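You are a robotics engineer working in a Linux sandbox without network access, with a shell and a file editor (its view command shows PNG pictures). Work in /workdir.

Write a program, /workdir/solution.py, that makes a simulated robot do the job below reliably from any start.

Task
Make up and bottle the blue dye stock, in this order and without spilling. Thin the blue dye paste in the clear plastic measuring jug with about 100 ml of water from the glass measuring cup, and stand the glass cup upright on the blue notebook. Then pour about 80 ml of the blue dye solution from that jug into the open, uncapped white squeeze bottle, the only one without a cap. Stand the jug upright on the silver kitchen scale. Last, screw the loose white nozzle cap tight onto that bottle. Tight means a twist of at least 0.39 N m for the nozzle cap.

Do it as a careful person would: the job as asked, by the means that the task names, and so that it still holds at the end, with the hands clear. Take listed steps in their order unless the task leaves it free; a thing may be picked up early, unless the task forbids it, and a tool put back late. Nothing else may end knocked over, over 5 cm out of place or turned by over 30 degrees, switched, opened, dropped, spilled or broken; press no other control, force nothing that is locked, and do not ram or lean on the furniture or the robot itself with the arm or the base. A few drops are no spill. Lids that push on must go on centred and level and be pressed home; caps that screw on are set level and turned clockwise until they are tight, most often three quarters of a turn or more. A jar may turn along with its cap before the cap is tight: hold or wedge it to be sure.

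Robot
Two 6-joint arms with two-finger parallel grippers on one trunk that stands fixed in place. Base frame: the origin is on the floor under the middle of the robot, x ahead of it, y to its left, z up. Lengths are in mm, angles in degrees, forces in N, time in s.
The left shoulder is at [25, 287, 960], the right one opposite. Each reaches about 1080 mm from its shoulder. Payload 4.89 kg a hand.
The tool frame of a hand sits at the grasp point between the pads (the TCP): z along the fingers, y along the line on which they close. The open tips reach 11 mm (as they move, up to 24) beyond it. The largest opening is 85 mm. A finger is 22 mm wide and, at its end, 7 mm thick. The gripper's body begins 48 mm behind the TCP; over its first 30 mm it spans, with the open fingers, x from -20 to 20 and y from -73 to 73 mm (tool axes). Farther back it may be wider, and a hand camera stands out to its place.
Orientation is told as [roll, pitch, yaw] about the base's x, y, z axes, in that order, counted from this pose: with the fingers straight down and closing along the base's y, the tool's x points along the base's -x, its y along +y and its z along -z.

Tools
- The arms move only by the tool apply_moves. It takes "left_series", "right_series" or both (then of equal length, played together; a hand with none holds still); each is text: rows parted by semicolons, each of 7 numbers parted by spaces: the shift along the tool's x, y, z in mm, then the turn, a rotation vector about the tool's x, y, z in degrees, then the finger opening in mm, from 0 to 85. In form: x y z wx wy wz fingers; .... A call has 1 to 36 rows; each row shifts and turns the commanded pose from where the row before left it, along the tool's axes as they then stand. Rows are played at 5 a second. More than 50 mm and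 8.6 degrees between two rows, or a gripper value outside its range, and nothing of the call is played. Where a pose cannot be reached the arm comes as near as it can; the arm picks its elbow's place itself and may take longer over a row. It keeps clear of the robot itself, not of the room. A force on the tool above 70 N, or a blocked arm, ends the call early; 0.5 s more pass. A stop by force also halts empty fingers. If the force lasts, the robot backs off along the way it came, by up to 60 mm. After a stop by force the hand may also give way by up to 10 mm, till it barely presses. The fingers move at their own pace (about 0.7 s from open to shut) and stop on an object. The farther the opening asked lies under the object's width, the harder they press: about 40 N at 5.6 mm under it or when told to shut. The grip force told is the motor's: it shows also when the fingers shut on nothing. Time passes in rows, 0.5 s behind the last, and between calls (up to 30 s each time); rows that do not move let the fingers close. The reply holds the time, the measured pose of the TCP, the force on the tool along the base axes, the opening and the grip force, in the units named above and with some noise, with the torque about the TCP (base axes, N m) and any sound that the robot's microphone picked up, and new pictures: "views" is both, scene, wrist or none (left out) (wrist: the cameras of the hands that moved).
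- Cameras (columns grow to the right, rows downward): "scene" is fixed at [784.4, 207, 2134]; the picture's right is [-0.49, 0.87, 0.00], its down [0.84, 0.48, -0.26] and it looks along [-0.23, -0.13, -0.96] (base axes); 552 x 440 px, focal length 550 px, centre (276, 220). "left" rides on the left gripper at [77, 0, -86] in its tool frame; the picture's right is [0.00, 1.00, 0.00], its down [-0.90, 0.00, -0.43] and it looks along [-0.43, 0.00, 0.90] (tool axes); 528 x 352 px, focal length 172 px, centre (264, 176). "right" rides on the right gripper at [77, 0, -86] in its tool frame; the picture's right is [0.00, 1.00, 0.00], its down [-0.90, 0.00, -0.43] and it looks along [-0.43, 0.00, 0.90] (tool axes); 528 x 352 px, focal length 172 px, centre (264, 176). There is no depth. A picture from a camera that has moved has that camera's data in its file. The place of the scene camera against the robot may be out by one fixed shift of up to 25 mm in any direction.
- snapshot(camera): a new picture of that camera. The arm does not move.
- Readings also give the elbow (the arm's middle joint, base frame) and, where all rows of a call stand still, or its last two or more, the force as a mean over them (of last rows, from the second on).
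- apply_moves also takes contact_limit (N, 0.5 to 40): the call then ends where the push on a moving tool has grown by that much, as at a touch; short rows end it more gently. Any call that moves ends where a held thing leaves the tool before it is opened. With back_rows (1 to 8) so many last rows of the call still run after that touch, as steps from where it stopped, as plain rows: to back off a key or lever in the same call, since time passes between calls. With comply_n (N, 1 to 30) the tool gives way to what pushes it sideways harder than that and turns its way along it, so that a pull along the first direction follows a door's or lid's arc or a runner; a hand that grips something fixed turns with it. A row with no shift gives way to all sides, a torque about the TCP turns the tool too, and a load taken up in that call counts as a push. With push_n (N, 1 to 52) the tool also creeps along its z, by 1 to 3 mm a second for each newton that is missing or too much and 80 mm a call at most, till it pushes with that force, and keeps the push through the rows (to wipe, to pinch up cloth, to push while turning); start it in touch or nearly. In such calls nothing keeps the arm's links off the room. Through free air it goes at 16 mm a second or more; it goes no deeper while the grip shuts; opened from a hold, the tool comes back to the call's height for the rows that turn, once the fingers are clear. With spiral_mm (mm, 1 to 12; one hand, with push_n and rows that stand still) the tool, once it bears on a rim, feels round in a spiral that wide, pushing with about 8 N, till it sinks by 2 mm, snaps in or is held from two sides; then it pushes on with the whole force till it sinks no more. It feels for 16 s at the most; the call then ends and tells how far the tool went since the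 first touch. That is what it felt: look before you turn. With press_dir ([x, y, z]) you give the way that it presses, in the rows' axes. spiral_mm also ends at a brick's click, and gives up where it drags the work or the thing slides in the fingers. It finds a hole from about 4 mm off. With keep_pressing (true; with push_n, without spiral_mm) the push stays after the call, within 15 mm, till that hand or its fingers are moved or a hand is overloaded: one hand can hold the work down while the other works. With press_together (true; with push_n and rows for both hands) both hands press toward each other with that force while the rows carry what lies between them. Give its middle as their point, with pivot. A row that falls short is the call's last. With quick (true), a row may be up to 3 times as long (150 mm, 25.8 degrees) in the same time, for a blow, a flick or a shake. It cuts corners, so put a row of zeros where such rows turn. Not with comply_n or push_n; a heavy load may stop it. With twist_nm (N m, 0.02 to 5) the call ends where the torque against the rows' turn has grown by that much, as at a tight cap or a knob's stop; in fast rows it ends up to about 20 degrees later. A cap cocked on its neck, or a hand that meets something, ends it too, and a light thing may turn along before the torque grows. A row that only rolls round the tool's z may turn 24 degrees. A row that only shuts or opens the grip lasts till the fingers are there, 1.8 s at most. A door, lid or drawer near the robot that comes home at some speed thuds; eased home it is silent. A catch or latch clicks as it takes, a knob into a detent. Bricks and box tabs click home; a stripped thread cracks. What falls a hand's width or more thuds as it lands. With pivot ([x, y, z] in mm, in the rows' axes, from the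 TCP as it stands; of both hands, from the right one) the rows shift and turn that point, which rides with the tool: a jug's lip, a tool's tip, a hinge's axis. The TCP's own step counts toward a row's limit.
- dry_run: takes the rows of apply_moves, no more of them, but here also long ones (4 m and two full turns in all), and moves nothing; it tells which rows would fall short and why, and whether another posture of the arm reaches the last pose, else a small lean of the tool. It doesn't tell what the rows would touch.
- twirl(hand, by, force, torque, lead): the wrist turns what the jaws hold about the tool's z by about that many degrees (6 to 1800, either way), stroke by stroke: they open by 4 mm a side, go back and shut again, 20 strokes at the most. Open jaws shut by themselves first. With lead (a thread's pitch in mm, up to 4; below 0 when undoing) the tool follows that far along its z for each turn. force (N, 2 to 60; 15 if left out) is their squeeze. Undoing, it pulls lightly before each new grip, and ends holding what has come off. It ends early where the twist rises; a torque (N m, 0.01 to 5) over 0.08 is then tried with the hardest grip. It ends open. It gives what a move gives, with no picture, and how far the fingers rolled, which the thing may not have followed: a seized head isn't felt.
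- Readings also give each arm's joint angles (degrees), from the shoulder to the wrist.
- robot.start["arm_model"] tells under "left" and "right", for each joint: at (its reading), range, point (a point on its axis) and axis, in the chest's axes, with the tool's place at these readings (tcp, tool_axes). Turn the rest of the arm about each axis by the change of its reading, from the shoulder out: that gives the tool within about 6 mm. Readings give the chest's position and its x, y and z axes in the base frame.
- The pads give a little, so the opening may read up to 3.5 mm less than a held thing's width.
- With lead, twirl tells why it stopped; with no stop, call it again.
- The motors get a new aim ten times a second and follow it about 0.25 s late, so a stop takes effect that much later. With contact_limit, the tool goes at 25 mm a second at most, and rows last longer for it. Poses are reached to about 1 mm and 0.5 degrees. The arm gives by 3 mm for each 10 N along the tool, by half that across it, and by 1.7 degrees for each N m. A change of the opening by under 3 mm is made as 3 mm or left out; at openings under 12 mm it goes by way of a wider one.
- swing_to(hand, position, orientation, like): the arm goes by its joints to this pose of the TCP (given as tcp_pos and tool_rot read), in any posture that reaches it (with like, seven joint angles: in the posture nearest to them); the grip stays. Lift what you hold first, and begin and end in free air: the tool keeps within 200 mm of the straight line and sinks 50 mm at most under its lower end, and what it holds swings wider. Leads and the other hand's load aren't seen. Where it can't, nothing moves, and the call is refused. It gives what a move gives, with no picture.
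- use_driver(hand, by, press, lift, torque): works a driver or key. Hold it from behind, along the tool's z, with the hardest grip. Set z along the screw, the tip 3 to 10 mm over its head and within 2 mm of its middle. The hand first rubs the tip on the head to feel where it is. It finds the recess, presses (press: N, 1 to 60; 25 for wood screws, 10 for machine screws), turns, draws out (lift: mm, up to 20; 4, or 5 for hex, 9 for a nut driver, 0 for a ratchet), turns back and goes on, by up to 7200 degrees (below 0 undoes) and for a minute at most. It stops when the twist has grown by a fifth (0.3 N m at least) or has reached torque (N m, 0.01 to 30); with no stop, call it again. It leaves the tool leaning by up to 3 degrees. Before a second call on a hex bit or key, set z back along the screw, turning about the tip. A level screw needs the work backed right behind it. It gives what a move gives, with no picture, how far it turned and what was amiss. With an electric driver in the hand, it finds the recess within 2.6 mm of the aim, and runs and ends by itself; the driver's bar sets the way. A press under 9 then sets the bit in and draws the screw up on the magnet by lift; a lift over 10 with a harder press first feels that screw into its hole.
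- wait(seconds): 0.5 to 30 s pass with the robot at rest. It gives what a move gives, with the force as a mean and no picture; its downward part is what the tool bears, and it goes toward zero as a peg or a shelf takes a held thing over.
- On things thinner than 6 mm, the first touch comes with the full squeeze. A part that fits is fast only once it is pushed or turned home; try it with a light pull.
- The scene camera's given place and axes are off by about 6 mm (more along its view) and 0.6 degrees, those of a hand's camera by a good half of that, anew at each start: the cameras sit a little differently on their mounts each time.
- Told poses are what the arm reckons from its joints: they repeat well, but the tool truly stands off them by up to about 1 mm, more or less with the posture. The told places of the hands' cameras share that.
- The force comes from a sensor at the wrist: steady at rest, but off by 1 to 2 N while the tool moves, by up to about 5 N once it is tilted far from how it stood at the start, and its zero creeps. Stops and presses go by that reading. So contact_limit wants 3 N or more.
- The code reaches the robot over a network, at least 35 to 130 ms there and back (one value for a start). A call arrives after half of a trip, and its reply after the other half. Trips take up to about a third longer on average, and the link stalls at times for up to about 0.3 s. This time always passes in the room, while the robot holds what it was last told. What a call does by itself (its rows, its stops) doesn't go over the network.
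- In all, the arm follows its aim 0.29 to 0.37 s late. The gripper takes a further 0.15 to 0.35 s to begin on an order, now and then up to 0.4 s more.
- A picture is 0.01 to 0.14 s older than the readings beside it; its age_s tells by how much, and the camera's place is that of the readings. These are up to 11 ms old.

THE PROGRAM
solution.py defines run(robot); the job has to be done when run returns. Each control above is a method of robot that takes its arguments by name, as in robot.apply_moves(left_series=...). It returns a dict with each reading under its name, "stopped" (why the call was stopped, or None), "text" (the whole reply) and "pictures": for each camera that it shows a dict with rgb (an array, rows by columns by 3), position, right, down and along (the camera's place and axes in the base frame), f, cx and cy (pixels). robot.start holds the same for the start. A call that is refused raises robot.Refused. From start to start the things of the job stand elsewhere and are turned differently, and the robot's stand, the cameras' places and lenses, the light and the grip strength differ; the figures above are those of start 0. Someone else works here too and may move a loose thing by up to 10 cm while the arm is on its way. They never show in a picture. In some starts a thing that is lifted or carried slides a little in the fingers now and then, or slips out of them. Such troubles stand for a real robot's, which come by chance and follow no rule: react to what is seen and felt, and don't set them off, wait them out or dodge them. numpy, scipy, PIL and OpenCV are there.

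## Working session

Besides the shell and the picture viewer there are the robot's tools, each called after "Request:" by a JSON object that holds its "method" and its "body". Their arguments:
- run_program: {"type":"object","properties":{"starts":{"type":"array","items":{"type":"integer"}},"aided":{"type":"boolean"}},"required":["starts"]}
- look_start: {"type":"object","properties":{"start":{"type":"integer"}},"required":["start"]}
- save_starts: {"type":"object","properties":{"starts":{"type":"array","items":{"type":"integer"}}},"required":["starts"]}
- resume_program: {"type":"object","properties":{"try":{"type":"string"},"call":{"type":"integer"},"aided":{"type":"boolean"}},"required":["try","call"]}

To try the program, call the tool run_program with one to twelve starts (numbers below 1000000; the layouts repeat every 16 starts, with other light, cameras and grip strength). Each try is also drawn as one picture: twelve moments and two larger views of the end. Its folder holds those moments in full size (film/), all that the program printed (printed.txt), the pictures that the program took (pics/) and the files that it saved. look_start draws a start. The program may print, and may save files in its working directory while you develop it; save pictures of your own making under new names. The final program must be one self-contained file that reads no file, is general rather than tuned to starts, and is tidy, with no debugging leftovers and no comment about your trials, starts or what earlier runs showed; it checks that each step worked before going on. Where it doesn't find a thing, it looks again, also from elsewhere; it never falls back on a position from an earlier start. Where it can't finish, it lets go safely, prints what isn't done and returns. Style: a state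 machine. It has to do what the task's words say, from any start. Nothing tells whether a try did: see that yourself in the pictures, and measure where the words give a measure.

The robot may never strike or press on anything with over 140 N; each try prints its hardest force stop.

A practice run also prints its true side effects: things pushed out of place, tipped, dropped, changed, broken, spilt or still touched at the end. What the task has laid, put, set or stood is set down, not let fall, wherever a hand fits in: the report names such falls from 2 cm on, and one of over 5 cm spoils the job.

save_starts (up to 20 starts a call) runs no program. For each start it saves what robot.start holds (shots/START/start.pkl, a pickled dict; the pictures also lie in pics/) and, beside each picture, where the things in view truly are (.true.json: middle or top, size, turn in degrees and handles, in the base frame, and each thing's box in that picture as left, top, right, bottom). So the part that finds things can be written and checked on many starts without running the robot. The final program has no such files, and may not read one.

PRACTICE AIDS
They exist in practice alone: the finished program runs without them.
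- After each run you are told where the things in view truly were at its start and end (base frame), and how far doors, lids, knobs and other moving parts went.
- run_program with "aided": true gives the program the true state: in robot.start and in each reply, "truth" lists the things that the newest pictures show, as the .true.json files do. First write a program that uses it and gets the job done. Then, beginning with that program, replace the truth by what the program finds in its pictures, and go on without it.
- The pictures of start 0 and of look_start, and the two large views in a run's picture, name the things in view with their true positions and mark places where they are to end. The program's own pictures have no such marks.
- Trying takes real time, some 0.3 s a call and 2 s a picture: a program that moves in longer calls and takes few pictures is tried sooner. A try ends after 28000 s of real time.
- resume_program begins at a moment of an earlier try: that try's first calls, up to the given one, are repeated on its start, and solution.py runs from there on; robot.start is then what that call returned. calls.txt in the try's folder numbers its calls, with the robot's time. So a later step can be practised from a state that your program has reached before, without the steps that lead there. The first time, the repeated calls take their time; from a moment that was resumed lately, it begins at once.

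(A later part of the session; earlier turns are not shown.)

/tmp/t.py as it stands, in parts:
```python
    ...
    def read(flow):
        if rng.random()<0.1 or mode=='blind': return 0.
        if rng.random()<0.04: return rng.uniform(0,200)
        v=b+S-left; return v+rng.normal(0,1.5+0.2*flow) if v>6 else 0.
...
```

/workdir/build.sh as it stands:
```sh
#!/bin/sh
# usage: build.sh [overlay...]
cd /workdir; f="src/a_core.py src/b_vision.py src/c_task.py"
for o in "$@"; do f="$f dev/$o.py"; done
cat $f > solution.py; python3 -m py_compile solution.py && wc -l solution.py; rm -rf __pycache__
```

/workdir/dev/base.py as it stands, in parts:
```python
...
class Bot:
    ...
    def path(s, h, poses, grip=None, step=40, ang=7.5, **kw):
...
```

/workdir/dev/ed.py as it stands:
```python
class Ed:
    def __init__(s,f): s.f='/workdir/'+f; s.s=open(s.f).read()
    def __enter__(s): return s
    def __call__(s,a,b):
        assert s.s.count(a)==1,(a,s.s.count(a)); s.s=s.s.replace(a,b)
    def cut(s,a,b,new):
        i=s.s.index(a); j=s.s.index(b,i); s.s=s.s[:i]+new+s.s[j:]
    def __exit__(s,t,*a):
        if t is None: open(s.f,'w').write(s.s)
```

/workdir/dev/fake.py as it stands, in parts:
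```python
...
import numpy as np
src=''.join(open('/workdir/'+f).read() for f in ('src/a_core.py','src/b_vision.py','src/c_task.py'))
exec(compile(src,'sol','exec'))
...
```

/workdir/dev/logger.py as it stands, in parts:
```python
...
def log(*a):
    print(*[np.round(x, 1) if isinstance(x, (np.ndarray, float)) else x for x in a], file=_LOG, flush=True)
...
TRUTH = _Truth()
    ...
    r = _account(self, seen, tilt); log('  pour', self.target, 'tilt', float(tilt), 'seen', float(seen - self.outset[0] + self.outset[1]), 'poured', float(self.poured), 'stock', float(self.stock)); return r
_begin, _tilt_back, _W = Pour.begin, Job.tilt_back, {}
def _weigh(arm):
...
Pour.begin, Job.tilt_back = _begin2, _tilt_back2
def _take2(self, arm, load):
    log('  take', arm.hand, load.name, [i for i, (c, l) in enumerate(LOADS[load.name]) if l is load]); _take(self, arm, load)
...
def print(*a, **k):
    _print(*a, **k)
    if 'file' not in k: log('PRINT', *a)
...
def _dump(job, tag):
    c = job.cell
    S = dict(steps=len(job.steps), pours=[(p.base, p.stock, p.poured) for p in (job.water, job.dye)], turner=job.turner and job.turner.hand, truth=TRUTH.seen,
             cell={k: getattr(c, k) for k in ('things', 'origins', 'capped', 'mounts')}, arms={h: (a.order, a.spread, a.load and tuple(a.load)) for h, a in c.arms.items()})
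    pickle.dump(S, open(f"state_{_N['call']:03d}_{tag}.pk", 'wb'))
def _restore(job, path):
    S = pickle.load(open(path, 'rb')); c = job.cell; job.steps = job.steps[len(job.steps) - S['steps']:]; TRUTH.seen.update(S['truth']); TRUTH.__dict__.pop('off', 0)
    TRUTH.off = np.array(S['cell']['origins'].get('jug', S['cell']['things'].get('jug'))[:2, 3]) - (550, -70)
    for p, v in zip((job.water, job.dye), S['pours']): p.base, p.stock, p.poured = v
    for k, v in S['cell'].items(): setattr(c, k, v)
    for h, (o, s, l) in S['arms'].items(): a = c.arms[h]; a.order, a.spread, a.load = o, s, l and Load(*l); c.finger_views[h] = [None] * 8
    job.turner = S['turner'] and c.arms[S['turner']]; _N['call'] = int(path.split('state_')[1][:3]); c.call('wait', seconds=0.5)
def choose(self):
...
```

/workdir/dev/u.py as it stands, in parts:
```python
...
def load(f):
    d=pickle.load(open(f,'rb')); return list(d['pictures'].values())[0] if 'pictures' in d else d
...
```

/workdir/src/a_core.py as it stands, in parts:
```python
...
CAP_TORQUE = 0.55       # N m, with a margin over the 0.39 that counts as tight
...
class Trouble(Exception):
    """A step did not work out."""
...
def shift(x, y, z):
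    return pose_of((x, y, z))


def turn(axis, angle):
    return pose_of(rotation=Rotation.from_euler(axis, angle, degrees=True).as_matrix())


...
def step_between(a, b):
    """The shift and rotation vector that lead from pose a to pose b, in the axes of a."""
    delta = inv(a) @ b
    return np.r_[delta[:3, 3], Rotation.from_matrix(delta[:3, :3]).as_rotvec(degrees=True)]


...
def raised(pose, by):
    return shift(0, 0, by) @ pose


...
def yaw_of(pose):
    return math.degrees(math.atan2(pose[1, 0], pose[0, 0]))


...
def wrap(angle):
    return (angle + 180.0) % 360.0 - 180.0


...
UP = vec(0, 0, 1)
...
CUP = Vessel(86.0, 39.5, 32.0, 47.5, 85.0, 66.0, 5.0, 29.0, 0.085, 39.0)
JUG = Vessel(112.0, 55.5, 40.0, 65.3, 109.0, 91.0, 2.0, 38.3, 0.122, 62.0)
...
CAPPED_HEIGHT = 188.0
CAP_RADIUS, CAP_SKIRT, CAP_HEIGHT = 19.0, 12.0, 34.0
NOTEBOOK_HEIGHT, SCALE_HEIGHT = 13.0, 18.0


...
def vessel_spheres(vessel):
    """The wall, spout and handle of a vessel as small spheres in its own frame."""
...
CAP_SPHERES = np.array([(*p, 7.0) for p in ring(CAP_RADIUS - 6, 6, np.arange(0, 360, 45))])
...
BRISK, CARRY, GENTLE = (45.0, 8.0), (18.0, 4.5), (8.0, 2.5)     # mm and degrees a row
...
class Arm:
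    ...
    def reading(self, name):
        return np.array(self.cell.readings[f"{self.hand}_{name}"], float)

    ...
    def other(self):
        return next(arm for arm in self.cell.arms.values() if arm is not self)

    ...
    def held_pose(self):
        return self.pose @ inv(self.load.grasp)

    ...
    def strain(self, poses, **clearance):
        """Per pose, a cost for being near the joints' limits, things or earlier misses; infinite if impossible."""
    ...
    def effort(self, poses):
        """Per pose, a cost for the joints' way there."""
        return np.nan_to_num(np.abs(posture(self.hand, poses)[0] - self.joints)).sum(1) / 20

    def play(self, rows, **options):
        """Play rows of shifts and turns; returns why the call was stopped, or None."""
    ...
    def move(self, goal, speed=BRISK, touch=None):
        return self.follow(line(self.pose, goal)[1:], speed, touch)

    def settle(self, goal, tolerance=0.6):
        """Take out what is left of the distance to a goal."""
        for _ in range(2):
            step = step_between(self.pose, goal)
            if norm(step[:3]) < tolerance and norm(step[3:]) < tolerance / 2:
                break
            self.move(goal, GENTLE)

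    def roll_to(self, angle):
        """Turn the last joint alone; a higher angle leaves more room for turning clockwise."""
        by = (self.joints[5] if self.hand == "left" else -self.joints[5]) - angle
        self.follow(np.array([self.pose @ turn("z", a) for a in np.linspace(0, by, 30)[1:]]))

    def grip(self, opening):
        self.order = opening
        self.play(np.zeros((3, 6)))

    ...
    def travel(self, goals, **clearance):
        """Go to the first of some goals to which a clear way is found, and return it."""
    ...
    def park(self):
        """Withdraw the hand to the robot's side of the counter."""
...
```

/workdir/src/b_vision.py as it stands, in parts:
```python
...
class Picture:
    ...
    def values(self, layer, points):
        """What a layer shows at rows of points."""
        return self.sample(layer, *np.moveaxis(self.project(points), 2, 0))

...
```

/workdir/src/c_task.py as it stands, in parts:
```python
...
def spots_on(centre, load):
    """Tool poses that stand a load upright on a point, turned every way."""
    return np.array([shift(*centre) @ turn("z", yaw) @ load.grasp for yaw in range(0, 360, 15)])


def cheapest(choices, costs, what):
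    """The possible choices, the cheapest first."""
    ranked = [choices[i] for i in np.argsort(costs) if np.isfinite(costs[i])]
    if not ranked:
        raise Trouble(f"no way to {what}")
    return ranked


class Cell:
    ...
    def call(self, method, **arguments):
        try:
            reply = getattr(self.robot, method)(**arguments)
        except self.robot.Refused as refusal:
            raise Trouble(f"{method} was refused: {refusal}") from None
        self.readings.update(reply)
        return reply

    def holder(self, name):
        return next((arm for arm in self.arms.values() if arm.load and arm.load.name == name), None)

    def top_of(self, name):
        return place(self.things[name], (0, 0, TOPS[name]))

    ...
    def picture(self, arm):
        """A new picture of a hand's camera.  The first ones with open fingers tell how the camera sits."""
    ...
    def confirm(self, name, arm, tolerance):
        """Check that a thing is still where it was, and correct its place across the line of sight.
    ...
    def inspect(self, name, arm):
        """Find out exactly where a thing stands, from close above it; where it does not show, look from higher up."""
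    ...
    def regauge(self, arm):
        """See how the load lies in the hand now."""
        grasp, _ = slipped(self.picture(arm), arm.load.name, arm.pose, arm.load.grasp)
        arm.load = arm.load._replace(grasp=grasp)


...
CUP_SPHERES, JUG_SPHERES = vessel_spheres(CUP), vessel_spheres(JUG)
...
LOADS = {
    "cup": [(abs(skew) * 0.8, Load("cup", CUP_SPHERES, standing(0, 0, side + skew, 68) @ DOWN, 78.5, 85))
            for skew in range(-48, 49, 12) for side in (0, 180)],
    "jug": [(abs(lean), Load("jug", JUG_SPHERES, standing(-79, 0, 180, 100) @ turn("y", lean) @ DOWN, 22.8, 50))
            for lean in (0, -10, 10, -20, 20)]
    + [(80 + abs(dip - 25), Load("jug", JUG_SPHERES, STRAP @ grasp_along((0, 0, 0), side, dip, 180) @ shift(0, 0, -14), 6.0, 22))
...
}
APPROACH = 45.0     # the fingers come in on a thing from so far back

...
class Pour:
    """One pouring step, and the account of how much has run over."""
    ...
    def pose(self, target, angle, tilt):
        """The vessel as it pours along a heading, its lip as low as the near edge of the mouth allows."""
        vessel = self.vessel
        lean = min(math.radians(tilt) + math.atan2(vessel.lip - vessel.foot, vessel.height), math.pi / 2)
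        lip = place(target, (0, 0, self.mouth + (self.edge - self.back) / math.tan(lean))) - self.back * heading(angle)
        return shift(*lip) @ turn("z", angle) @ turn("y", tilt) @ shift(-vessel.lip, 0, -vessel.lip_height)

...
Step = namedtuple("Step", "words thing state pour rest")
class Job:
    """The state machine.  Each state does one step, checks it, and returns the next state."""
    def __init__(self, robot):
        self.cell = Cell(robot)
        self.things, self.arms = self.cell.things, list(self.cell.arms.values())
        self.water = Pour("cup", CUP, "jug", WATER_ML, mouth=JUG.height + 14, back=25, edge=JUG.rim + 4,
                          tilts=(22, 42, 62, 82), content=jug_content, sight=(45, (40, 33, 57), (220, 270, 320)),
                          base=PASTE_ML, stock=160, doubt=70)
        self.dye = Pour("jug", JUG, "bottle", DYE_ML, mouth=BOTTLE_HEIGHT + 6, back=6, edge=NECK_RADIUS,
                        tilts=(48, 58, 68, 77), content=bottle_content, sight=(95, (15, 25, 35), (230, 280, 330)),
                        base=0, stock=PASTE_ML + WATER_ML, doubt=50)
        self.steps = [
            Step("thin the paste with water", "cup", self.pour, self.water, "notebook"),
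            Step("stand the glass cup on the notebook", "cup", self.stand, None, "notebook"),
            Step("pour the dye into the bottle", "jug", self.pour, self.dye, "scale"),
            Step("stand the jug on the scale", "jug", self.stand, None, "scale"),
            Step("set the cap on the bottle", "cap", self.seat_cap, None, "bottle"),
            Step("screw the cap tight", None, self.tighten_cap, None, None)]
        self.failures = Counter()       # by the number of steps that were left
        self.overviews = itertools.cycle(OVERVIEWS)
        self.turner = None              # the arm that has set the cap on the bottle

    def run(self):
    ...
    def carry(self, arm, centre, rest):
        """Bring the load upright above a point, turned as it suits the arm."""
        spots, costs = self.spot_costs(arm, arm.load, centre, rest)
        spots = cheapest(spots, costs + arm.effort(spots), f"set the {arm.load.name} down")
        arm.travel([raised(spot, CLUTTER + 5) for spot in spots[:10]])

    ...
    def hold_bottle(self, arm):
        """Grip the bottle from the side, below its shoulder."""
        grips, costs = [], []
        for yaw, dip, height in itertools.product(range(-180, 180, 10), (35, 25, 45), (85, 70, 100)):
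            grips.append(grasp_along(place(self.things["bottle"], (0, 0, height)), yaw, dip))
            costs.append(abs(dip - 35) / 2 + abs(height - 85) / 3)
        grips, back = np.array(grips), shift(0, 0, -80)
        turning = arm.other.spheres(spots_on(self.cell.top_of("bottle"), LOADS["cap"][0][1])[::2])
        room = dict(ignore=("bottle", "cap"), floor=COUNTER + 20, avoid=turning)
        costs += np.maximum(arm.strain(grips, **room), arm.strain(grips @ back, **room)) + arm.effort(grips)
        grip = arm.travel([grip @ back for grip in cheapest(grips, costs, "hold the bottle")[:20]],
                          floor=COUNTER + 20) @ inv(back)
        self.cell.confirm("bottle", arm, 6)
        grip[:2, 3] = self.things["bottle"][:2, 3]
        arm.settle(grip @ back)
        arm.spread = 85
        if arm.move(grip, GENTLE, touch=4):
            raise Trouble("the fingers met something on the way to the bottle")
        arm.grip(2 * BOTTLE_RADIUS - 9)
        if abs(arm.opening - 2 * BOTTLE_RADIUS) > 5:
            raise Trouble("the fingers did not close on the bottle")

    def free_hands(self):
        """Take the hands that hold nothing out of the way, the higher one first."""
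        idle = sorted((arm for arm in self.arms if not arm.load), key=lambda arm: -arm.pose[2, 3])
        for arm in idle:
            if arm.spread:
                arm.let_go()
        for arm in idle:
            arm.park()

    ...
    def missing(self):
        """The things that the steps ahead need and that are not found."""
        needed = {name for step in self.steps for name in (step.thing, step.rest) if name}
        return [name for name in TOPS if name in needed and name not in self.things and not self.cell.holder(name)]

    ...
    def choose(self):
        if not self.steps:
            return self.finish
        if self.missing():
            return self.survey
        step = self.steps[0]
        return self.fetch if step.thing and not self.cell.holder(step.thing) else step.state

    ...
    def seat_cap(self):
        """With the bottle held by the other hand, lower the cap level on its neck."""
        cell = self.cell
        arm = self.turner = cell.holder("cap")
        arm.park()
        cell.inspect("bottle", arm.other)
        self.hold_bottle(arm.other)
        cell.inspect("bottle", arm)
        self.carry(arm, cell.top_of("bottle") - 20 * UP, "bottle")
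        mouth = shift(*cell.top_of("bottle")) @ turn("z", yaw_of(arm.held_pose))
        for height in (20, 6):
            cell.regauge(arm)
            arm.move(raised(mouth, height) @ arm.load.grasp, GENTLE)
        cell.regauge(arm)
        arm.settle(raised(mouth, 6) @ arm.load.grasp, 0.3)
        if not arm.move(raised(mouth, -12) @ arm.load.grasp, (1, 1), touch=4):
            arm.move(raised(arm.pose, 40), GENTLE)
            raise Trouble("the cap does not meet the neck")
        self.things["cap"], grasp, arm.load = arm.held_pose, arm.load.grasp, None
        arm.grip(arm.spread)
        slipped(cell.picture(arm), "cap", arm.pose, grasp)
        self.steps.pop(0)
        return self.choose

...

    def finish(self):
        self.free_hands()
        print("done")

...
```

```bash
cd /workdir && ls runs/017_start13/*.pk runs/017_start3/*.pk && cat > /tmp/e.py <<'E'
import sys; sys.path.insert(0,'/workdir/dev')
from ed import Ed
with Ed('src/b_vision.py') as e:
    e('12, 24, 0.4),    # display','12, 24, 0.3),    # display')
with Ed('src/c_task.py') as e:
    e('''        picture, spheres = self.picture(arm), np.vstack([arm.spheres(), arm.other.spheres()])
''','''        picture = self.picture(arm)
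        spheres = np.vstack([each.spheres(load=each.load and each.load._replace(spheres=SCREENS[each.load.name]))
                             for each in self.arms.values()])
''')
    e('''    def confirm(self, name, arm, tolerance):
        """Check that a thing is still where it was, and correct its place across the line of sight.
        A place that has been doubted once and found again since is not doubted anew."""''','''    def confirm(self, name, arm, tolerance, turned=180):
        """Check that a thing is still where it was, within a distance and an angle, and correct its place
        across the line of sight.  A place that has been doubted once and found again is not doubted anew."""''')
    e('abs(wrap(yaw_of(pose) - yaw_of(belief))) < 12','abs(wrap(yaw_of(pose) - yaw_of(belief))) <= turned')
    e('self.cell.confirm(name, arm, 5)','self.cell.confirm(name, arm, 5, turned=12)')
    e('''CUP_SPHERES, JUG_SPHERES = vessel_spheres(CUP), vessel_spheres(JUG)
''','')
    e('''NOTHING = np.array''','''CUP_SPHERES, JUG_SPHERES = vessel_spheres(CUP), vessel_spheres(JUG)
SCREENS = {"cup": CUP_SPHERES, "jug": np.array([[0, 0, 10, JUG.foot]]), "cap": CAP_SPHERES}    # what blocks the view
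NOTHING = np.array''')
E
python3 /tmp/e.py && cat > dev/exp1.py <<'E'


def run(robot):
  try:
    job = Job(robot); _restore(job, '/workdir/runs/017_start13/state_188_seat_cap.pk'); cell = job.cell
    arm = cell.holder('cap'); arm.park(); cell.inspect('bottle', arm.other); job.hold_bottle(arm.other); cell.inspect('bottle', arm)
    job.carry(arm, cell.top_of('bottle') - 20 * UP, 'bottle')
    def truth(tag):
        cell.picture(arm); c, b = TRUTH.seen['cap'], TRUTH.seen['bottle']
        log('  T', tag, 'cap-bottle', np.array(c['centre']) - b['centre'], 'tilt', c['tilt'], b['tilt'], 'tcp', arm.pose[:3, 3], 'F', arm.reading('wrist_force'), TRUTH.fresh & {'cap', 'bottle'})
        return np.array(c['centre'])
    for off in ((0, 0), (1.5, 0), (0, 3), (-3.5, 0), (3.5, -3.5), (-6, 3)):
        mouth = shift(*TRUTH.seen['bottle']['centre'][:2], 1061) @ turn('z', yaw_of(arm.held_pose))
        arm.move(raised(mouth, 8) @ arm.load.grasp, GENTLE); c = truth('above')
        H = arm.held_pose.copy(); H[:3, 3] = c - 17 * UP; arm.load = arm.load._replace(grasp=inv(H) @ arm.pose)
        mouth = shift(*off, 0) @ mouth
        arm.settle(raised(mouth, 6) @ arm.load.grasp, 0.3)
        t = arm.move(raised(mouth, -12) @ arm.load.grasp, (1, 1), touch=4); truth(f'touch {off} {t}')
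        arm.play(np.zeros((3, 6)), push_n=8, spiral_mm=6, press_dir=list(-arm.pose[2, :3]))
        log([l for l in cell.readings['text'].split('\n') if not l.startswith(('left_', 'right_', 'chest'))]); truth('spiral')
        arm.move(raised(arm.pose, 18), GENTLE)
  except Exception: log(traceback.format_exc())
E
ls runs/017_start13/*seat_cap.pk
```

```text
runs/017_start13/state_000_survey.pk
runs/017_start13/state_014_fetch.pk
runs/017_start13/state_024_pour.pk
runs/017_start13/state_029_pour.pk
runs/017_start13/state_084_stand.pk
runs/017_start13/state_100_fetch.pk
runs/017_start13/state_112_pour.pk
runs/017_start13/state_153_stand.pk
runs/017_start13/state_158_stand.pk
runs/017_start13/state_176_fetch.pk
runs/017_start13/state_190_seat_cap.pk
runs/017_start13/state_213_tighten_cap.pk
runs/017_start13/state_240_finish.pk
runs/017_start3/state_000_survey.pk
runs/017_start3/state_014_fetch.pk
runs/017_start3/state_025_pour.pk
runs/017_start3/state_084_stand.pk
runs/017_start3/state_101_fetch.pk
runs/017_start3/state_113_pour.pk
runs/017_start3/state_154_stand.pk
runs/017_start3/state_173_fetch.pk
runs/017_start3/state_186_seat_cap.pk
runs/017_start3/state_211_tighten_cap.pk
runs/017_start3/state_229_finish.pk
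runs/017_start13/state_190_seat_cap.pk
```

```bash
cd /workdir && sed -i 's/state_188_/state_190_/' dev/exp1.py && ./build.sh logger exp1 && sed -n 188,192p runs/017_start13/calls.txt | cut -c1-120
```

```text
1635 solution.py
188 376.2 s apply_moves
189 379.4 s apply_moves
190 379.4 s snapshot
191 383.7 s apply_moves
192 391.3 s apply_moves
```

Request:
{"method": "resume_program", "body": {"try": "017_start13", "call": 190, "aided": true}}

```text
start 13: the program ran to its end; ended at 400 s after 5 calls; force stops 0; side effects: bottle open/cap is still touched; picture: runs/018_start13/film.png
truly, at the start (base frame, mm): glass measuring cup middle [746.0, 287.0, 943.0], turned -2.0 degrees; plastic measuring jug middle [615.0, -111.0, 956.0], turned -149.0 degrees; notebook middle [703.0, 460.0, 906.0], turned -168.0 degrees; squeeze bottle middle [769.0, 96.0, 981.0], turned -114.0 degrees; kitchen scale pan top [698.0, -410.0, 918.0], turned -90.0 degrees
truly, at the end (base frame, mm): glass measuring cup middle [695.0, 444.0, 956.0], turned 60.0 degrees; plastic measuring jug middle [693.0, -425.0, 974.0], turned 75.0 degrees; notebook middle [703.0, 460.0, 906.0], turned -168.0 degrees; squeeze bottle middle [769.0, 96.0, 981.0], turned -113.0 degrees; kitchen scale pan top [698.0, -410.0, 918.0], turned -90.0 degrees; nozzle cap middle [359.0, 400.0, 1193.0], turned -120.0 degrees; blue-handled spoon middle [612.0, 105.0, 906.0], turned 73.0 degrees; teaspoon measure middle [682.0, -35.0, 902.0], turned 97.0 degrees; eighth-teaspoon measure middle [753.0, -40.0, 903.0], turned to -0.0 degrees (shut -70.0, open 70.0); spoon ring middle [703.0, -58.0, 912.0], turned to -0.1 degrees (shut -40.0, open 40.0); dye jar lid middle [852.0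, 250.0, 951.0], turned -34.0 degrees; nozzle cap middle [967.0, 36.0, 1068.0], turned 51.0 degrees; ringed tablespoon measure middle [648.0, -56.0, 905.0], turned 166.0 degrees; dye jar middle [852.0, 250.0, 927.0], turned -34.0 degrees; nozzle cap middle [957.0, 219.0, 1068.0], turned -90.0 degrees; squeeze bottle middle [967.0, 36.0, 981.0], turned 51.0 degrees
truly, parts that move: upper box flap turns from -30 (shut) to 168 (open) degrees: 0 at the start, 0 to 0 on the way, 0 at the end; near side box flap turns from -178 (shut) to 20 (open) degrees: 0 at the start, 0 to 0 on the way, 0 at the end; kitchen scale tare button slides from 0 (shut) to 2 (open) mm: -0 at the start, -0 to -0 on the way, -0 at the end; eighth-teaspoon measure turns from -70 (shut) to 70 (open) degrees: -0 at the start, -0 to -0 on the way, -0 at the end; propping box flap turns from -200 (shut) to 0 (open) degrees: 0 at the start, 0 to 0 on the way, 0 at the end; dial turns from 0 (shut) to 355 (open) degrees: 0 at the start, 0 to 0 on the way, 0 at the end; kettle switch turns from 0 (shut) to 14 (open) degrees: 0 at the start, 0 to 0 on the way, 0 at the end; top tool chest drawer slides from 0 (shut) to 475 (open) mm: 0 at the start, 0 to 0 on the way, 0 at the end
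```

```bash
cd /workdir && cat runs/018_start13/log.txt | tail -30
```

```text
== ? call 191 t 380.6 cpu 1.8
== park call 192 t 385.7 cpu 3.7
== inspect call 194 t 399.4 cpu 3.9
  see 1 inspect bottle  0.64 0.64 err [-0.3 -1.5  0. ] 
Traceback (most recent call last):
  File "solution.py", line 1619, in run
    arm = cell.holder('cap'); arm.park(); cell.inspect('bottle', arm.other); job.hold_bottle(arm.other); cell.inspect('bottle', arm)
                                                                             ~~~~~~~~~~~~~~~^^^^^^^^^^^
  File "solution.py", line 1277, in hold_bottle
    grips.append(grasp_along(place(self.things["bottle"], (0, 0, height)), yaw, dip))
                                   ~~~~~~~~~~~^^^^^^^^^^
KeyError: 'bottle'
```

```bash
cd /workdir && sed -i "s/    job.turner = S\['turner'\]/    job.things = c.things; job.turner = S['turner']/" dev/logger.py && ./build.sh logger exp1
```

```text
1635 solution.py
```

Request:
{"method": "resume_program", "body": {"try": "017_start13", "call": 190, "aided": true}}

```text
start 13: the program ran to its end; ended at 546 s after 69 calls; force stops 0; side effects: bottle open is still touched; bottle open/cap is still touched; picture: runs/019_start13/film.png
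truly, at the start (base frame, mm): glass measuring cup middle [746.0, 287.0, 943.0], turned -2.0 degrees; plastic measuring jug middle [615.0, -111.0, 956.0], turned -149.0 degrees; notebook middle [703.0, 460.0, 906.0], turned -168.0 degrees; squeeze bottle middle [769.0, 96.0, 981.0], turned -114.0 degrees; kitchen scale pan top [698.0, -410.0, 918.0], turned -90.0 degrees
truly, at the end (base frame, mm): glass measuring cup middle [695.0, 444.0, 956.0], turned 60.0 degrees; plastic measuring jug middle [693.0, -425.0, 974.0], turned 75.0 degrees; notebook middle [703.0, 460.0, 906.0], turned -168.0 degrees; squeeze bottle middle [770.0, 97.0, 981.0], turned -115.0 degrees; kitchen scale pan top [698.0, -410.0, 918.0], turned -90.0 degrees; nozzle cap middle [762.0, 92.0, 1092.0], turned -31.0 degrees; eighth-teaspoon measure middle [753.0, -40.0, 903.0], turned to -0.0 degrees (shut -70.0, open 70.0); teaspoon measure middle [682.0, -35.0, 902.0], turned 97.0 degrees; dye jar lid middle [852.0, 250.0, 951.0], turned -34.0 degrees; blue-handled spoon middle [612.0, 105.0, 906.0], turned 73.0 degrees; spoon ring middle [703.0, -58.0, 912.0], turned to -0.1 degrees (shut -40.0, open 40.0); dye jar middle [852.0, 250.0, 927.0], turned -34.0 degrees; squeeze bottle middle [967.0, 36.0, 981.0], turned 51.0 degrees; ringed tablespoon measure middle [648.0, -56.0, 905.0], turned 166.0 degrees; half-teaspoon measure middle [761.0, -113.0, 902.0], turned 40.0 degrees; nozzle cap middle [967.0, 36.0, 1068.0], turned 51.0 degrees
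truly, parts that move: eighth-teaspoon measure turns from -70 (shut) to 70 (open) degrees: -0 at the start, -0 to -0 on the way, -0 at the end; near side box flap turns from -178 (shut) to 20 (open) degrees: 0 at the start, 0 to 0 on the way, 0 at the end; kitchen scale tare button slides from 0 (shut) to 2 (open) mm: -0 at the start, -0 to -0 on the way, -0 at the end; spoon ring turns from -40 (shut) to 40 (open) degrees: -0.1 at the start, -0.1 to -0.1 on the way, -0.1 at the end
```

```bash
cd /workdir && cat runs/019_start13/log.txt | grep -v '^==' | cut -c1-420
```

```text
  see 1 inspect bottle  0.63 0.56 err [-0.1 -1.   0. ] 
  see 2 hold_bottle/confirm bottle  0.52 0.38 err [0.4 0.6 0. ] 
  grip (38.1, 38.3) (49.3, 26.6)
  see 3 inspect bottle  0.71 0.27 err [-1.2  1.6  0. ] 
  HELD call 208 cap err [-2.7 -0.4  0.3 -0.1] tilt 0.1 z 1068.7 w 38.1 F [ 0.1  0.4 -0.2] [np.float64(-0.07), np.float64(0.02), np.float64(-0.01)]
  T above cap-bottle [ -1.  -3. 105.] tilt 0 0 tcp [ 769.    96.5 1092.3] F [ 0.1  0.4 -0.2] {'cap', 'bottle'}
  call 211 move/follow/play stopped in row 18 (left hand): the force on the tool changed by as much as was asked; the commanded pose now l [] [] [ 769.9   99.2 1079.3] [767.8  96.  970.3]
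  HELD call 212 cap err [ 0.3  0.  -0.  -0.1] tilt 0.1 z 1056.0 w 38.1 F [-0.7  1.   0.8] [np.float64(-0.15), np.float64(-0.09), np.float64(0.01)]
  T touch (0, 0) True cap-bottle [ 0.  0. 92.] tilt 0 0 tcp [ 769.9   99.2 1079.3] F [-0.7  1.   0.8] {'cap', 'bottle'}
['clock: 454.6', "left joints allow a turn about the tool's z of: [280.0, -70.0]", 'the left tool went since the first touch: [2.8, -4.5, 0.3]']
  MOVED call 214 truth bottle [769.  96. 981.   0.] -> [771.  94. 981.   1.] -114.0
  T spiral cap-bottle [ 1. -2. 92.] tilt 1 1 tcp [ 772.5   94.4 1079.6] F [-2.4  9.3  5.9] {'cap', 'bottle'}
  MOVED call 217 truth bottle [771.  94. 981.   1.] -> [769.  97. 981.   1.] -114.0
  T above cap-bottle [  3.  -3. 105.] tilt 1 1 tcp [ 772.5   96.5 1092.5] F [ 0.   1.  -0.5] {'cap', 'bottle'}
  call 220 move/follow/play stopped in row 11 (left hand): the force on the tool changed by as much as was asked; the commanded pose now l [] [] [ 772.3   96.6 1084.9] [767.6  96.3 970.2]
  T touch (1.5, 0) True cap-bottle [ 3. -3. 98.] tilt 1 1 tcp [ 772.3   96.6 1084.9] F [-0.1  0.3  0.8] {'cap', 'bottle'}
  call 222 play stopped in row 3 (left hand): it sank and bears again, or is held from two sides; the commanded pose is now th [] [] [ 771.5  100.  1079.8] [768.2  96.4 970.4]
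['clock: 470.2', "left joints allow a turn about the tool's z of: [280.0, -70.0]", 'the left tool went since the first touch: [-0.4, 3.2, -5.2]', 'stopped in row 3 (left hand): it sank and bears again, or is held from two sides; the commanded pose is now the measured one']
  T spiral cap-bottle [ 1.  1. 92.] tilt 1 1 tcp [ 771.5  100.  1079.8] F [0.  0.1 0.3] {'cap', 'bottle'}
  T above cap-bottle [  0.   0. 105.] tilt 1 1 tcp [ 770.6   99.8 1092.3] F [-0.2  0.7 -0.3] {'cap', 'bottle'}
  call 229 move/follow/play stopped in row 12 (left hand): the force on the tool changed by as much as was asked; the commanded pose now l [] [] [ 770.2  102.9 1085. ] [768.1  96.3 970.3]
  T touch (0, 3) True cap-bottle [ 0.  4. 98.] tilt 0 1 tcp [ 770.2  102.9 1085. ] F [ 0.3 -0.1  0.4] {'cap', 'bottle'}
  call 231 play stopped in row 3 (left hand): it sank and bears again, or is held from two sides; the commanded pose is now th [] [] [ 769.7   98.  1079.4] [767.7  96.  970.1]
['clock: 487.2', "left joints allow a turn about the tool's z of: [280.0, -70.0]", 'the left tool went since the first touch: [-0.4, -4.3, -5.3]', 'stopped in row 3 (left hand): it sank and bears again, or is held from two sides; the commanded pose is now the measured one']
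  T spiral cap-bottle [ 0.  0. 92.] tilt 0 0 tcp [ 769.7   98.  1079.4] F [0.  1.4 0.6] {'cap', 'bottle'}
  T above cap-bottle [  0.  -1. 106.] tilt 0 0 tcp [ 769.7   98.2 1093.1] F [ 0.   0.9 -0.5] {'cap', 'bottle'}
  call 238 move/follow/play stopped in row 11 (left hand): the force on the tool changed by as much as was asked; the commanded pose now l [] [] [ 766.4   98.6 1084.9] [767.7  96.1 970.1]
  T touch (-3.5, 0) True cap-bottle [-3. -1. 98.] tilt 0 0 tcp [ 766.4   98.6 1084.9] F [0.4 1.1 0. ] {'cap', 'bottle'}
  call 240 play stopped in row 3 (left hand): it sank and bears again, or is held from two sides; the commanded pose is now th [] [] [ 769.    98.5 1079.2] [767.3  96.  970. ]
['clock: 503.4', "left joints allow a turn about the tool's z of: [280.0, -70.0]", 'the left tool went since the first touch: [2.9, -0.1, -5.3]', 'stopped in row 3 (left hand): it sank and bears again, or is held from two sides; the commanded pose is now the measured one']
  T spiral cap-bottle [ 0.  0. 92.] tilt 0 0 tcp [ 769.    98.5 1079.2] F [1.3 0.6 0.6] {'cap', 'bottle'}
  T above cap-bottle [  0.   0. 105.] tilt 0 0 tcp [ 769.2   98.2 1092.5] F [-0.2  0.5 -0.5] {'cap', 'bottle'}
  call 247 move/follow/play stopped in row 11 (left hand): the force on the tool changed by as much as was asked; the commanded pose now l [] [] [ 772.4   94.8 1084.8] [767.6  96.1 970. ]
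  T touch (3.5, -3.5) True cap-bottle [ 3. -4. 98.] tilt 0 0 tcp [ 772.4   94.8 1084.8] F [0.3 0.3 1. ] {'cap', 'bottle'}
  call 249 play stopped in row 3 (left hand): it sank and bears again, or is held from two sides; the commanded pose is now th [] [] [ 771.8   99.7 1079.5] [768.7  96.  969.9]
['clock: 519.2', "left joints allow a turn about the tool's z of: [280.0, -70.0]", 'the left tool went since the first touch: [-0.4, 4.6, -5.0]', 'stopped in row 3 (left hand): it sank and bears again, or is held from two sides; the commanded pose is now the measured one']
  T spiral cap-bottle [ 1.  0. 92.] tilt 1 1 tcp [ 771.8   99.7 1079.5] F [-0.3  0.1  1.3] {'cap', 'bottle'}
  T above cap-bottle [  0.   0. 105.] tilt 0 1 tcp [ 770.8   99.1 1092.3] F [ 0.   0.6 -0.2] {'cap', 'bottle'}
  call 255 move/follow/play stopped in row 11 (left hand): the force on the tool changed by as much as was asked; the commanded pose now l [] [] [ 764.3  102.  1085. ] [768.6  95.8 969.9]
  T touch (-6, 3) True cap-bottle [-6.  3. 98.] tilt 0 1 tcp [ 764.3  102.  1085. ] F [0.2 0.6 0.9] {'cap', 'bottle'}
['clock: 544.0', "left joints allow a turn about the tool's z of: [280.0, -70.0]", 'the left tool went since the first touch: [-0.9, -6.8, -0.2]']
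  T spiral cap-bottle [-6. -3. 97.] tilt 0 0 tcp [ 763.1   95.  1084.4] F [3.1 1.2 7.4] {'cap', 'bottle'}
```

```bash
cd /workdir && for d in runs/0{08,09,10,17}*; do echo $(basename $d) $(grep -h '  grip' $d/log.txt | tail -3 | tr -d '\n' | cut -c1-120) $(grep -h 'twirl ' $d/log.txt | grep -v call | awk '{printf "%s ", $2}'); done
```

```text
008_start1 grip (78.3, 33.1) (85.2, 0.0) grip (85.2, 0.1) (23.1, 33.0)
008_start17 grip (37.9, 40.1) (85.2, 0.0) grip (37.7, 38.9) (50.4, 39.9) grip (85.2, 0.1) (49.2, 34.5) 435.0
008_start23 grip (78.5, 28.0) (85.3, 0.0) grip (85.3, 0.1) (22.8, 29.1)
008_start26 grip (37.6, 19.3) (85.1, 0.0) grip (37.6, 20.0) (50.2, 19.1) grip (85.1, 0.0) (49.2, 18.0) 320.0 123.0
008_start31 grip (38.1, 19.8) (85.2, 0.2) grip (38.1, 20.4) (49.9, 20.5) grip (84.9, 0.0) (49.9, 20.2) 196.0
008_start32 grip (38.1, 36.8) (85.1, 0.1) grip (37.5, 35.9) (49.3, 37.2) grip (84.0, 0.0) (49.3, 35.4) 432.0 6.0
008_start33 grip (37.9, 41.3) (85.3, 0.1) grip (37.9, 40.9) (50.4, 41.7) grip (85.3, 0.0) (49.1, 35.0) 432.0
008_start39 grip (37.5, 23.8) (85.2, 0.1) grip (37.5, 25.1) (49.5, 23.9) grip (85.5, 0.1) (49.2, 23.8) 590.0
008_start42 grip (37.6, 31.6) (85.1, 0.1) grip (37.6, 31.3) (50.2, 31.3) grip (84.8, 0.2) (49.2, 28.4) 320.0 124.0
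008_start47 grip (38.0, 25.1) (85.1, 0.1) grip (38.0, 25.7) (50.4, 25.7) grip (85.7, 0.0) (50.0, 25.0) 440.0
009_start12 grip (38.0, 30.4) (85.3, 0.1) grip (38.0, 30.9) (85.3, 0.1) grip (38.0, 31.1) (85.3, 0.1)
009_start2 grip (56.7, 0.2) (50.7, 42.2) grip (58.8, 0.0) (50.7, 41.7) grip (58.8, 0.1) (50.7, 41.6) 140.0 140.0 140.0 18.0
010_start13 grip (58.2, 0.0) (49.3, 30.2) grip (57.3, 0.0) (49.3, 29.8) grip (57.3, 0.0) (49.3, 30.4) 140.0 140.0 140.0 17.0
010_start23 grip (57.1, 0.0) (50.0, 25.1) grip (56.8, 0.0) (49.6, 23.2) grip (56.8, 0.0) (49.6, 23.6) 140.0 140.0 140.0 18.0
010_start28 grip (38.1, 32.1) (85.1, 0.1) grip (38.1, 32.1) (85.1, 0.1) grip (38.1, 31.9) (85.1, 0.1)
010_start3 grip (58.4, 0.0) (49.2, 40.8) grip (57.2, 0.0) (49.2, 40.6) grip (57.2, 0.2) (49.2, 40.2) 140.0 140.0 140.0 140.0 19.0
010_start39 grip (36.8, 22.6) (85.2, 0.1) grip (36.8, 22.8) (49.5, 24.4) grip (36.8, 22.7) (84.8, 0.1)
010_start4 grip (37.5, 32.1) (85.3, 0.1) grip (37.5, 31.8) (85.3, 0.1) grip (37.5, 32.1) (85.3, 0.1)
010_start58 grip (57.1, 0.0) (49.6, 21.1) grip (56.8, 0.2) (49.3, 20.2) grip (56.8, 0.1) (49.3, 20.6) 140.0 140.0 140.0 17.0
010_start6 grip (56.9, 0.0) (50.4, 42.5) grip (56.9, 0.1) (50.4, 42.4) grip (56.9, 0.1) (50.4, 42.5) 140.0 140.0 140.0 17.0
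017_start0 grip (58.3, 0.0) (49.2, 38.8) grip (56.4, 0.0) (49.2, 39.2) grip (56.4, 0.0) (49.2, 38.8) 140.0 140.0 140.0 17.0
017_start13 grip (57.0, 0.0) (49.3, 30.1) grip (59.2, 0.1) (49.3, 30.3) grip (59.2, 0.0) (49.3, 30.0) 140.0 140.0 140.0 140.0 140.0 17.0
017_start3 grip (58.4, 0.0) (49.2, 40.9) grip (56.8, 0.0) (49.2, 40.2) grip (56.8, 0.0) (49.2, 41.1) 140.0 140.0 140.0 19.0
017_start6 grip (58.3, 0.1) (49.2, 33.3) grip (57.1, 0.1) (49.2, 33.6) grip (57.1, 0.0) (49.2, 33.5) 140.0 140.0 140.0 18.0
```

```bash
cd /workdir && cat > /tmp/e.py <<'E'
import sys; sys.path.insert(0,'/workdir/dev')
from ed import Ed
with Ed('src/c_task.py') as e:
    e('''            Step("set the cap on the bottle", "cap", self.seat_cap, None, "bottle"),
            Step("screw the cap tight", None, self.tighten_cap, None, None)]''','''            Step("screw the cap tight onto the bottle", "cap", self.seat_cap, None, "bottle")]''')
    e('''        self.turner = None              # the arm that has set the cap on the bottle
''','''        self.turner = None              # while the cap is on the bottle: the arm that has set it there
        self.turned = 0.0               # and how far it has turned it
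''')
    e('''        needed = {name for step in self.steps for name in (step.thing, step.rest) if name}''','''        needed = {name for step in self.steps for name in (step.thing, step.rest)}''')
    e('''        if self.missing():
            return self.survey
        step = self.steps[0]
        return self.fetch if step.thing and not self.cell.holder(step.thing) else step.state''','''        if self.turner:
            return self.tighten_cap
        if self.missing():
            return self.survey
        return self.steps[0].state if self.cell.holder(self.steps[0].thing) else self.fetch''')
    e('''    def free_hands(self):''','''    def twist_cap(self, by):
        """Give the cap on the held bottle one stroke; returns whether the twist rose at once."""
        arm, around = self.turner, shift(*self.cell.top_of("bottle")) @ raised(UPRIGHT_CAP.grasp, -CAP_SUNK)
        if not arm.spread:
            arm.grip(UPRIGHT_CAP.opening)
            poses = np.array([raised(around, APPROACH) @ turn("z", angle) for angle in range(0, 360, 30)])
            arm.travel(cheapest(poses, arm.strain(poses) + arm.effort(poses), "reach the cap"))
            arm.spread = arm.order
        arm.settle(around @ turn("z", step_between(around, arm.pose)[5]))
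        arm.roll_to(by / 2)
        reply = self.cell.call("twirl", hand=arm.hand, by=by, force=15, torque=CAP_TORQUE, lead=math.copysign(CAP_PITCH, by))
        arm.grip(arm.spread)
        rolled = abs(reply.get("fingers rolled", 0))
        self.turned = max(0.0, self.turned + math.copysign(rolled, by))
        return "rose" in (reply["stopped"] or "") and rolled < 30

    def free_hands(self):''')
    e.cut('        if not arm.move(raised(mouth, -12)','    def finish(self):','''        seated = arm.move(raised(mouth, -12) @ arm.load.grasp, (1, 1), touch=4)
        cell.regauge(arm)
        if seated and arm.held_pose[2, 3] > mouth[2, 3] - 3:      # it bears on the rim: feel for the neck
            height = arm.pose[2, 3]
            arm.play(np.zeros((3, 6)), push_n=8, spiral_mm=6, press_dir=list(-arm.pose[2, :3]))
            seated = arm.pose[2, 3] < height - 3 or arm.held_pose[2, 3] < mouth[2, 3] - 3
        if not seated:
            arm.move(raised(arm.pose, 40), GENTLE)
            raise Trouble("the cap does not go over the neck")
        self.things["cap"], arm.load = arm.held_pose, None
        self.turner, self.turned = arm, 0.0
        arm.grip(arm.spread)
        return self.tighten_cap

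    def tighten_cap(self):
        """Turn the cap clockwise until the twist has risen.  If it rises too soon, the cap is cocked."""
        self.hold_bottle(self.turner.other)
        if not any(self.twist_cap(140) for _ in range(9)) or self.turned < 270:
            return self.take_cap_off
        self.steps.pop(0)
        return self.choose

    def take_cap_off(self):
        """Undo a cap that does not run on the thread and lift it off, to set it on anew."""
        arm = self.turner
        for _ in range(4):
            self.twist_cap(-140)
        arm.move(raised(arm.pose, shift(*self.cell.top_of("bottle"))[2, 3] + UPRIGHT_CAP.grasp[2, 3] - CAP_SUNK + 2 - arm.pose[2, 3]), GENTLE)
        arm.grip(0)
        if abs(arm.opening - UPRIGHT_CAP.width) > 2.5:
            self.turner = None
            del self.things["cap"]
            raise Trouble("the cap is not on the bottle")
        if arm.move(raised(arm.pose, 40), GENTLE, touch=8):
            raise Trouble("the cap is stuck before it is tight")
        self.turner, arm.load = None, UPRIGHT_CAP
        del self.things["cap"]
        raise Trouble("the cap did not run on the thread")

''')
    e("        arm = self.turner = cell.holder(\"cap\")","        arm = cell.holder(\"cap\")")
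    e('''        """Grip the bottle from the side, below its shoulder."""
''','''        """Grip the bottle from the side, below its shoulder."""
        if arm.spread:
            return
''')
    e('spots_on(self.cell.top_of("bottle"), LOADS["cap"][0][1])','spots_on(self.cell.top_of("bottle"), UPRIGHT_CAP)')
    e('''APPROACH = 45.0 ''','''UPRIGHT_CAP = LOADS["cap"][0][1]
APPROACH = 45.0 ''')
    e('''        arm.move(raised(arm.pose, shift(*self.cell.top_of("bottle"))[2, 3] + UPRIGHT_CAP.grasp[2, 3] - CAP_SUNK + 2 - arm.pose[2, 3]), GENTLE)
''','')
with Ed('src/a_core.py') as e:
    e('''CAP_RADIUS, CAP_SKIRT, CAP_HEIGHT = 19.0, 12.0, 34.0
''','''CAP_RADIUS, CAP_SKIRT, CAP_HEIGHT = 19.0, 12.0, 34.0
CAP_PITCH, CAP_SUNK = 3.2, 8.0      # of the thread; how far the skirt reaches down the neck when half screwed on
''')
with Ed('dev/logger.py') as e:
    e.cut("_begin, _tilt_back, _W =","def _take2(","""_begin = Pour.begin
def _begin2(self, seen):
    _begin(self, seen); log('  base', float(seen))
Pour.begin = _begin2
""")
    e("turner=job.turner and job.turner.hand,","turner=job.turner and job.turner.hand, v=2,")
    e("job.steps = job.steps[len(job.steps) - S['steps']:];","job.steps = job.steps[len(job.steps) - max(1, S['steps'] - ('v' not in S)):];")
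E
python3 /tmp/e.py; python3 - <<'E'
exec(compile(''.join(open('/workdir/src/'+f).read() for f in ('a_core.py','b_vision.py','c_task.py')),'sol','exec'))
print(UPRIGHT_CAP.grasp.round(2))
E
```

```text
[[-1.    0.    0.    0.  ]
 [ 0.    1.    0.    0.  ]
 [-0.    0.   -1.   23.62]
 [ 0.    0.    0.    1.  ]]
```

```bash
cd /workdir && sed -i 's/^CAP_PITCH, CAP_SUNK = 3.2, 8.0 /CAP_PITCH, CAP_SUNK = 3.2, 9.0 /' src/a_core.py && cat > dev/exp2.py <<'E'


_tw, _K = Job.twist_cap, Counter()
def twist_cap(self, by):
    _K['n'] += 1
    if _K['n'] == 3: return True            # as if the twist rose too soon
    if _K['n'] == 10: raise Trouble('forced')
    r = _tw(self, by); self.cell.picture(self.turner); c, b = TRUTH.seen['cap'], TRUTH.seen['bottle']
    log('  T', by, r, self.turned, np.array(c['centre']) - b['centre'], c['tilt'], c['yaw'], b['yaw'])
    if _K['n'] == 2: self.turned = 200
    return r
Job.twist_cap = twist_cap
def run(robot):
  try:
    job = Job(robot); _restore(job, '/workdir/runs/017_start13/state_190_seat_cap.pk'); job.run()
  except Exception: log(traceback.format_exc())
E
./build.sh logger exp2
```

```text
1654 solution.py
```

Request:
{"method": "resume_program", "body": {"try": "017_start13", "call": 190, "aided": true}}

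```text
start 13: the program ran to its end; ended at 737 s after 126 calls; force stops 0; side effects: none; picture: runs/020_start13/film.png
truly, at the start (base frame, mm): glass measuring cup middle [746.0, 287.0, 943.0], turned -2.0 degrees; plastic measuring jug middle [615.0, -111.0, 956.0], turned -149.0 degrees; notebook middle [703.0, 460.0, 906.0], turned -168.0 degrees; squeeze bottle middle [769.0, 96.0, 981.0], turned -114.0 degrees; kitchen scale pan top [698.0, -410.0, 918.0], turned -90.0 degrees
truly, at the end (base frame, mm): glass measuring cup middle [695.0, 444.0, 956.0], turned 60.0 degrees; plastic measuring jug middle [693.0, -425.0, 974.0], turned 75.0 degrees; notebook middle [703.0, 460.0, 906.0], turned -168.0 degrees; squeeze bottle middle [769.0, 101.0, 981.0], turned -113.0 degrees; kitchen scale pan top [698.0, -410.0, 918.0], turned -90.0 degrees; kitchen scale tare button middle [594.0, -465.0, 919.0], slid to -0.0 (shut 0.0, open 2.0); kitchen scale middle [680.0, -410.0, 909.0], turned -90.0 degrees
truly, parts that move: eighth-teaspoon measure turns from -70 (shut) to 70 (open) degrees: -0 at the start, -0 to -0 on the way, -0 at the end; near side box flap turns from -178 (shut) to 20 (open) degrees: 0 at the start, 0 to 0 on the way, 0 at the end; kitchen scale tare button slides from 0 (shut) to 2 (open) mm: -0 at the start, -0 to -0 on the way, -0 at the end; spoon ring turns from -40 (shut) to 40 (open) degrees: -0.1 at the start, -0.1 to -0.1 on the way, -0.1 at the end
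take_cap_off: the cap is stuck before it is tight
tighten_cap: the bottle is not where it was seen
tighten_cap: forced
done
```

```bash
cd /workdir && cat runs/020_start13/log.txt | grep -v '  grip' | cut -c1-200
```

```text
== ? call 191 t 380.6 cpu 1.2
== seat_cap call 192 t 385.7 cpu 3.2
  see 1 seat_cap/inspect bottle  0.61 0.60 err [-0.5 -0.5  0. ] 
  see 2 seat_cap/hold_bottle/confirm bottle  0.52 0.39 err [-0.1 -0.2  0. ] 
  HELD call 205 cap err [-2.2 -1.3  0.5  0.6] tilt 0.4 z 1080.5 w 38.1 F [-0.5  0.5  0.1] [np.float64(-0.09), np.float64(-0.06), np.float64(0.0)]
  see 3 seat_cap/inspect bottle  0.69 0.31 err [-1.2  2.1  0. ] 
  gauge 4 cap 0.64 [ 0.  0.  0. -0.  0. -0.]
  gauge 5 cap 0.65 [ 0.  0.  0. -0.  0. -0.]
  gauge 6 cap 0.63 [ 0.  0.  0. -0.  0. -0.]
  call 214 seat_cap/move/follow/play stopped in row 12 (left hand): the force on the tool changed by as much as was asked; the commanded pose now l [] [] [ 767.9   98.7 1084.9] [767.6  95.7 970.5]
  gauge 7 cap 0.65 [ 0.  0.  0. -0.  0. -0.]
  call 216 seat_cap/play stopped in row 3 (left hand): it sank and bears again, or is held from two sides; the commanded pose is now th [] [] [ 769.5   98.9 1079.3] [767.4  95.6 970.5]
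== tighten_cap call 218 t 449.4 cpu 8.6
  twirl 140.0 2 [ 769.6   97.8 1074.7] [767.5  95.7 970.5]
  T 140 False 140.0 [ 0.  1. 91.] 0 -170.0 -114.0
  twirl 140.0 2 [ 769.4   97.5 1074.3] [767.6  95.7 970.5]
  T 140 False 280.0 [ 0.  0. 89.] 0 50.0 -114.0
== take_cap_off call 230 t 482.5 cpu 8.8
  twirl -140.0 2 [ 769.5   97.4 1078.7] [767.8  95.8 970.9]
  T -140 False 60.0 [ 0.  0. 91.] 0 -170.0 -114.0
  call 238 take_cap_off/twist_cap/twist_cap it has come off its thread and is still held [] [] [ 769.1   98.4 1082.4] [767.8  95.8 970.9]
  twirl -140.0 2 [ 769.1   98.4 1082.4] [767.8  95.8 970.9]
  MOVED call 240 take_cap_off/twist_cap cap [ 769.   97. 1072.    0.] -> [7.680e+02 9.600e+01 1.074e+03 1.000e+00] -30.0
  T -140 False 0.0 [-1. -1. 93.] 1 -30.0 -114.0
  call 243 take_cap_off/twist_cap/twist_cap it has come off its thread and is still held [] [] [ 768.2   98.1 1081.9] [767.8  95.8 971. ]
  twirl -140.0 2 [ 768.2   98.1 1081.9] [767.8  95.8 971. ]
  T -140 False 0.0 [-1.  0. 93.] 1 108.0 -114.0
  call 248 take_cap_off/twist_cap/twist_cap the twist at the wrist rose to the torque asked for [] [] [ 768.    99.  1076.1] [767.8  95.8 970.9]
  twirl -5.0 2 [ 768.    99.  1076.1] [767.8  95.8 970.9]
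  T -140 True 0.0 [-2. -1. 92.] 1 109.0 -114.0
  call 252 take_cap_off/move/follow/play stopped in row 4 (left hand): the force on the tool changed by as much as was asked; the commanded pose now li [] [] [ 767.9   99.  1080.7] [767.8  96.  975. ]
PRINT take_cap_off: the cap is stuck before it is tight
== recover call 253 t 561.3 cpu 9.3
== tighten_cap call 260 t 582.1 cpu 9.6
  MOVED call 261 tighten_cap/hold_bottle/confirm/spot/view cap [7.680e+02 9.600e+01 1.074e+03 1.000e+00] -> [ 771.   97. 1073.    0.] 108.0
  see 14 tighten_cap/hold_bottle/confirm bottle NONE 0.21 0.15 err  
PRINT tighten_cap: the bottle is not where it was seen
== recover call 262 t 586.8 cpu 10.0
== tighten_cap call 263 t 591.1 cpu 10.2
  see 15 tighten_cap/hold_bottle/confirm bottle NONE 0.25 0.21 err  
  twirl 140.0 2 [ 768.9  103.2 1074.5] [767.4  98.1 970.4]
  MOVED call 276 tighten_cap/<genexpr>/twist_cap cap [ 771.   97. 1073.    0.] -> [ 769.  100. 1072.    0.] -30.0
  MOVED call 276 tighten_cap/<genexpr>/twist_cap bottle [769.  96. 981.   0.] -> [769. 100. 981.   0.] -113.0
  T 140 False 140.0 [ 0.  0. 91.] 0 -30.0 -113.0
  twirl 140.0 2 [ 769.2  104.  1074.5] [767.4  98.1 970.4]
  T 140 False 280.0 [ 1.  0. 89.] 0 -170.0 -113.0
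PRINT tighten_cap: forced
== recover call 283 t 642.6 cpu 11.0
== tighten_cap call 290 t 663.2 cpu 11.3
  see 18 tighten_cap/hold_bottle/confirm bottle NONE 0.23 0.16 err  
  twirl 140.0 2 [ 768.5  104.3 1074.6] [767.9  99.5 970.4]
  MOVED call 304 tighten_cap/<genexpr>/twist_cap cap [ 769.  100. 1072.    0.] -> [ 769.  101. 1068.    0.] 51.0
  T 140 False 420.0 [ 0.  0. 87.] 0 51.0 -113.0
  call 307 tighten_cap/<genexpr>/twist_cap/twist_cap the twist at the wrist rose to the torque asked for [] [] [ 767.4   99.6 1076.2] [767.9  99.5 970.4]
  twirl 17.0 2 [ 767.4   99.6 1076.2] [767.9  99.5 970.4]
  T 140 True 437.0 [ 0.  0. 87.] 0 20.0 -113.0
== finish call 310 t 721.1 cpu 12.3
PRINT done
```

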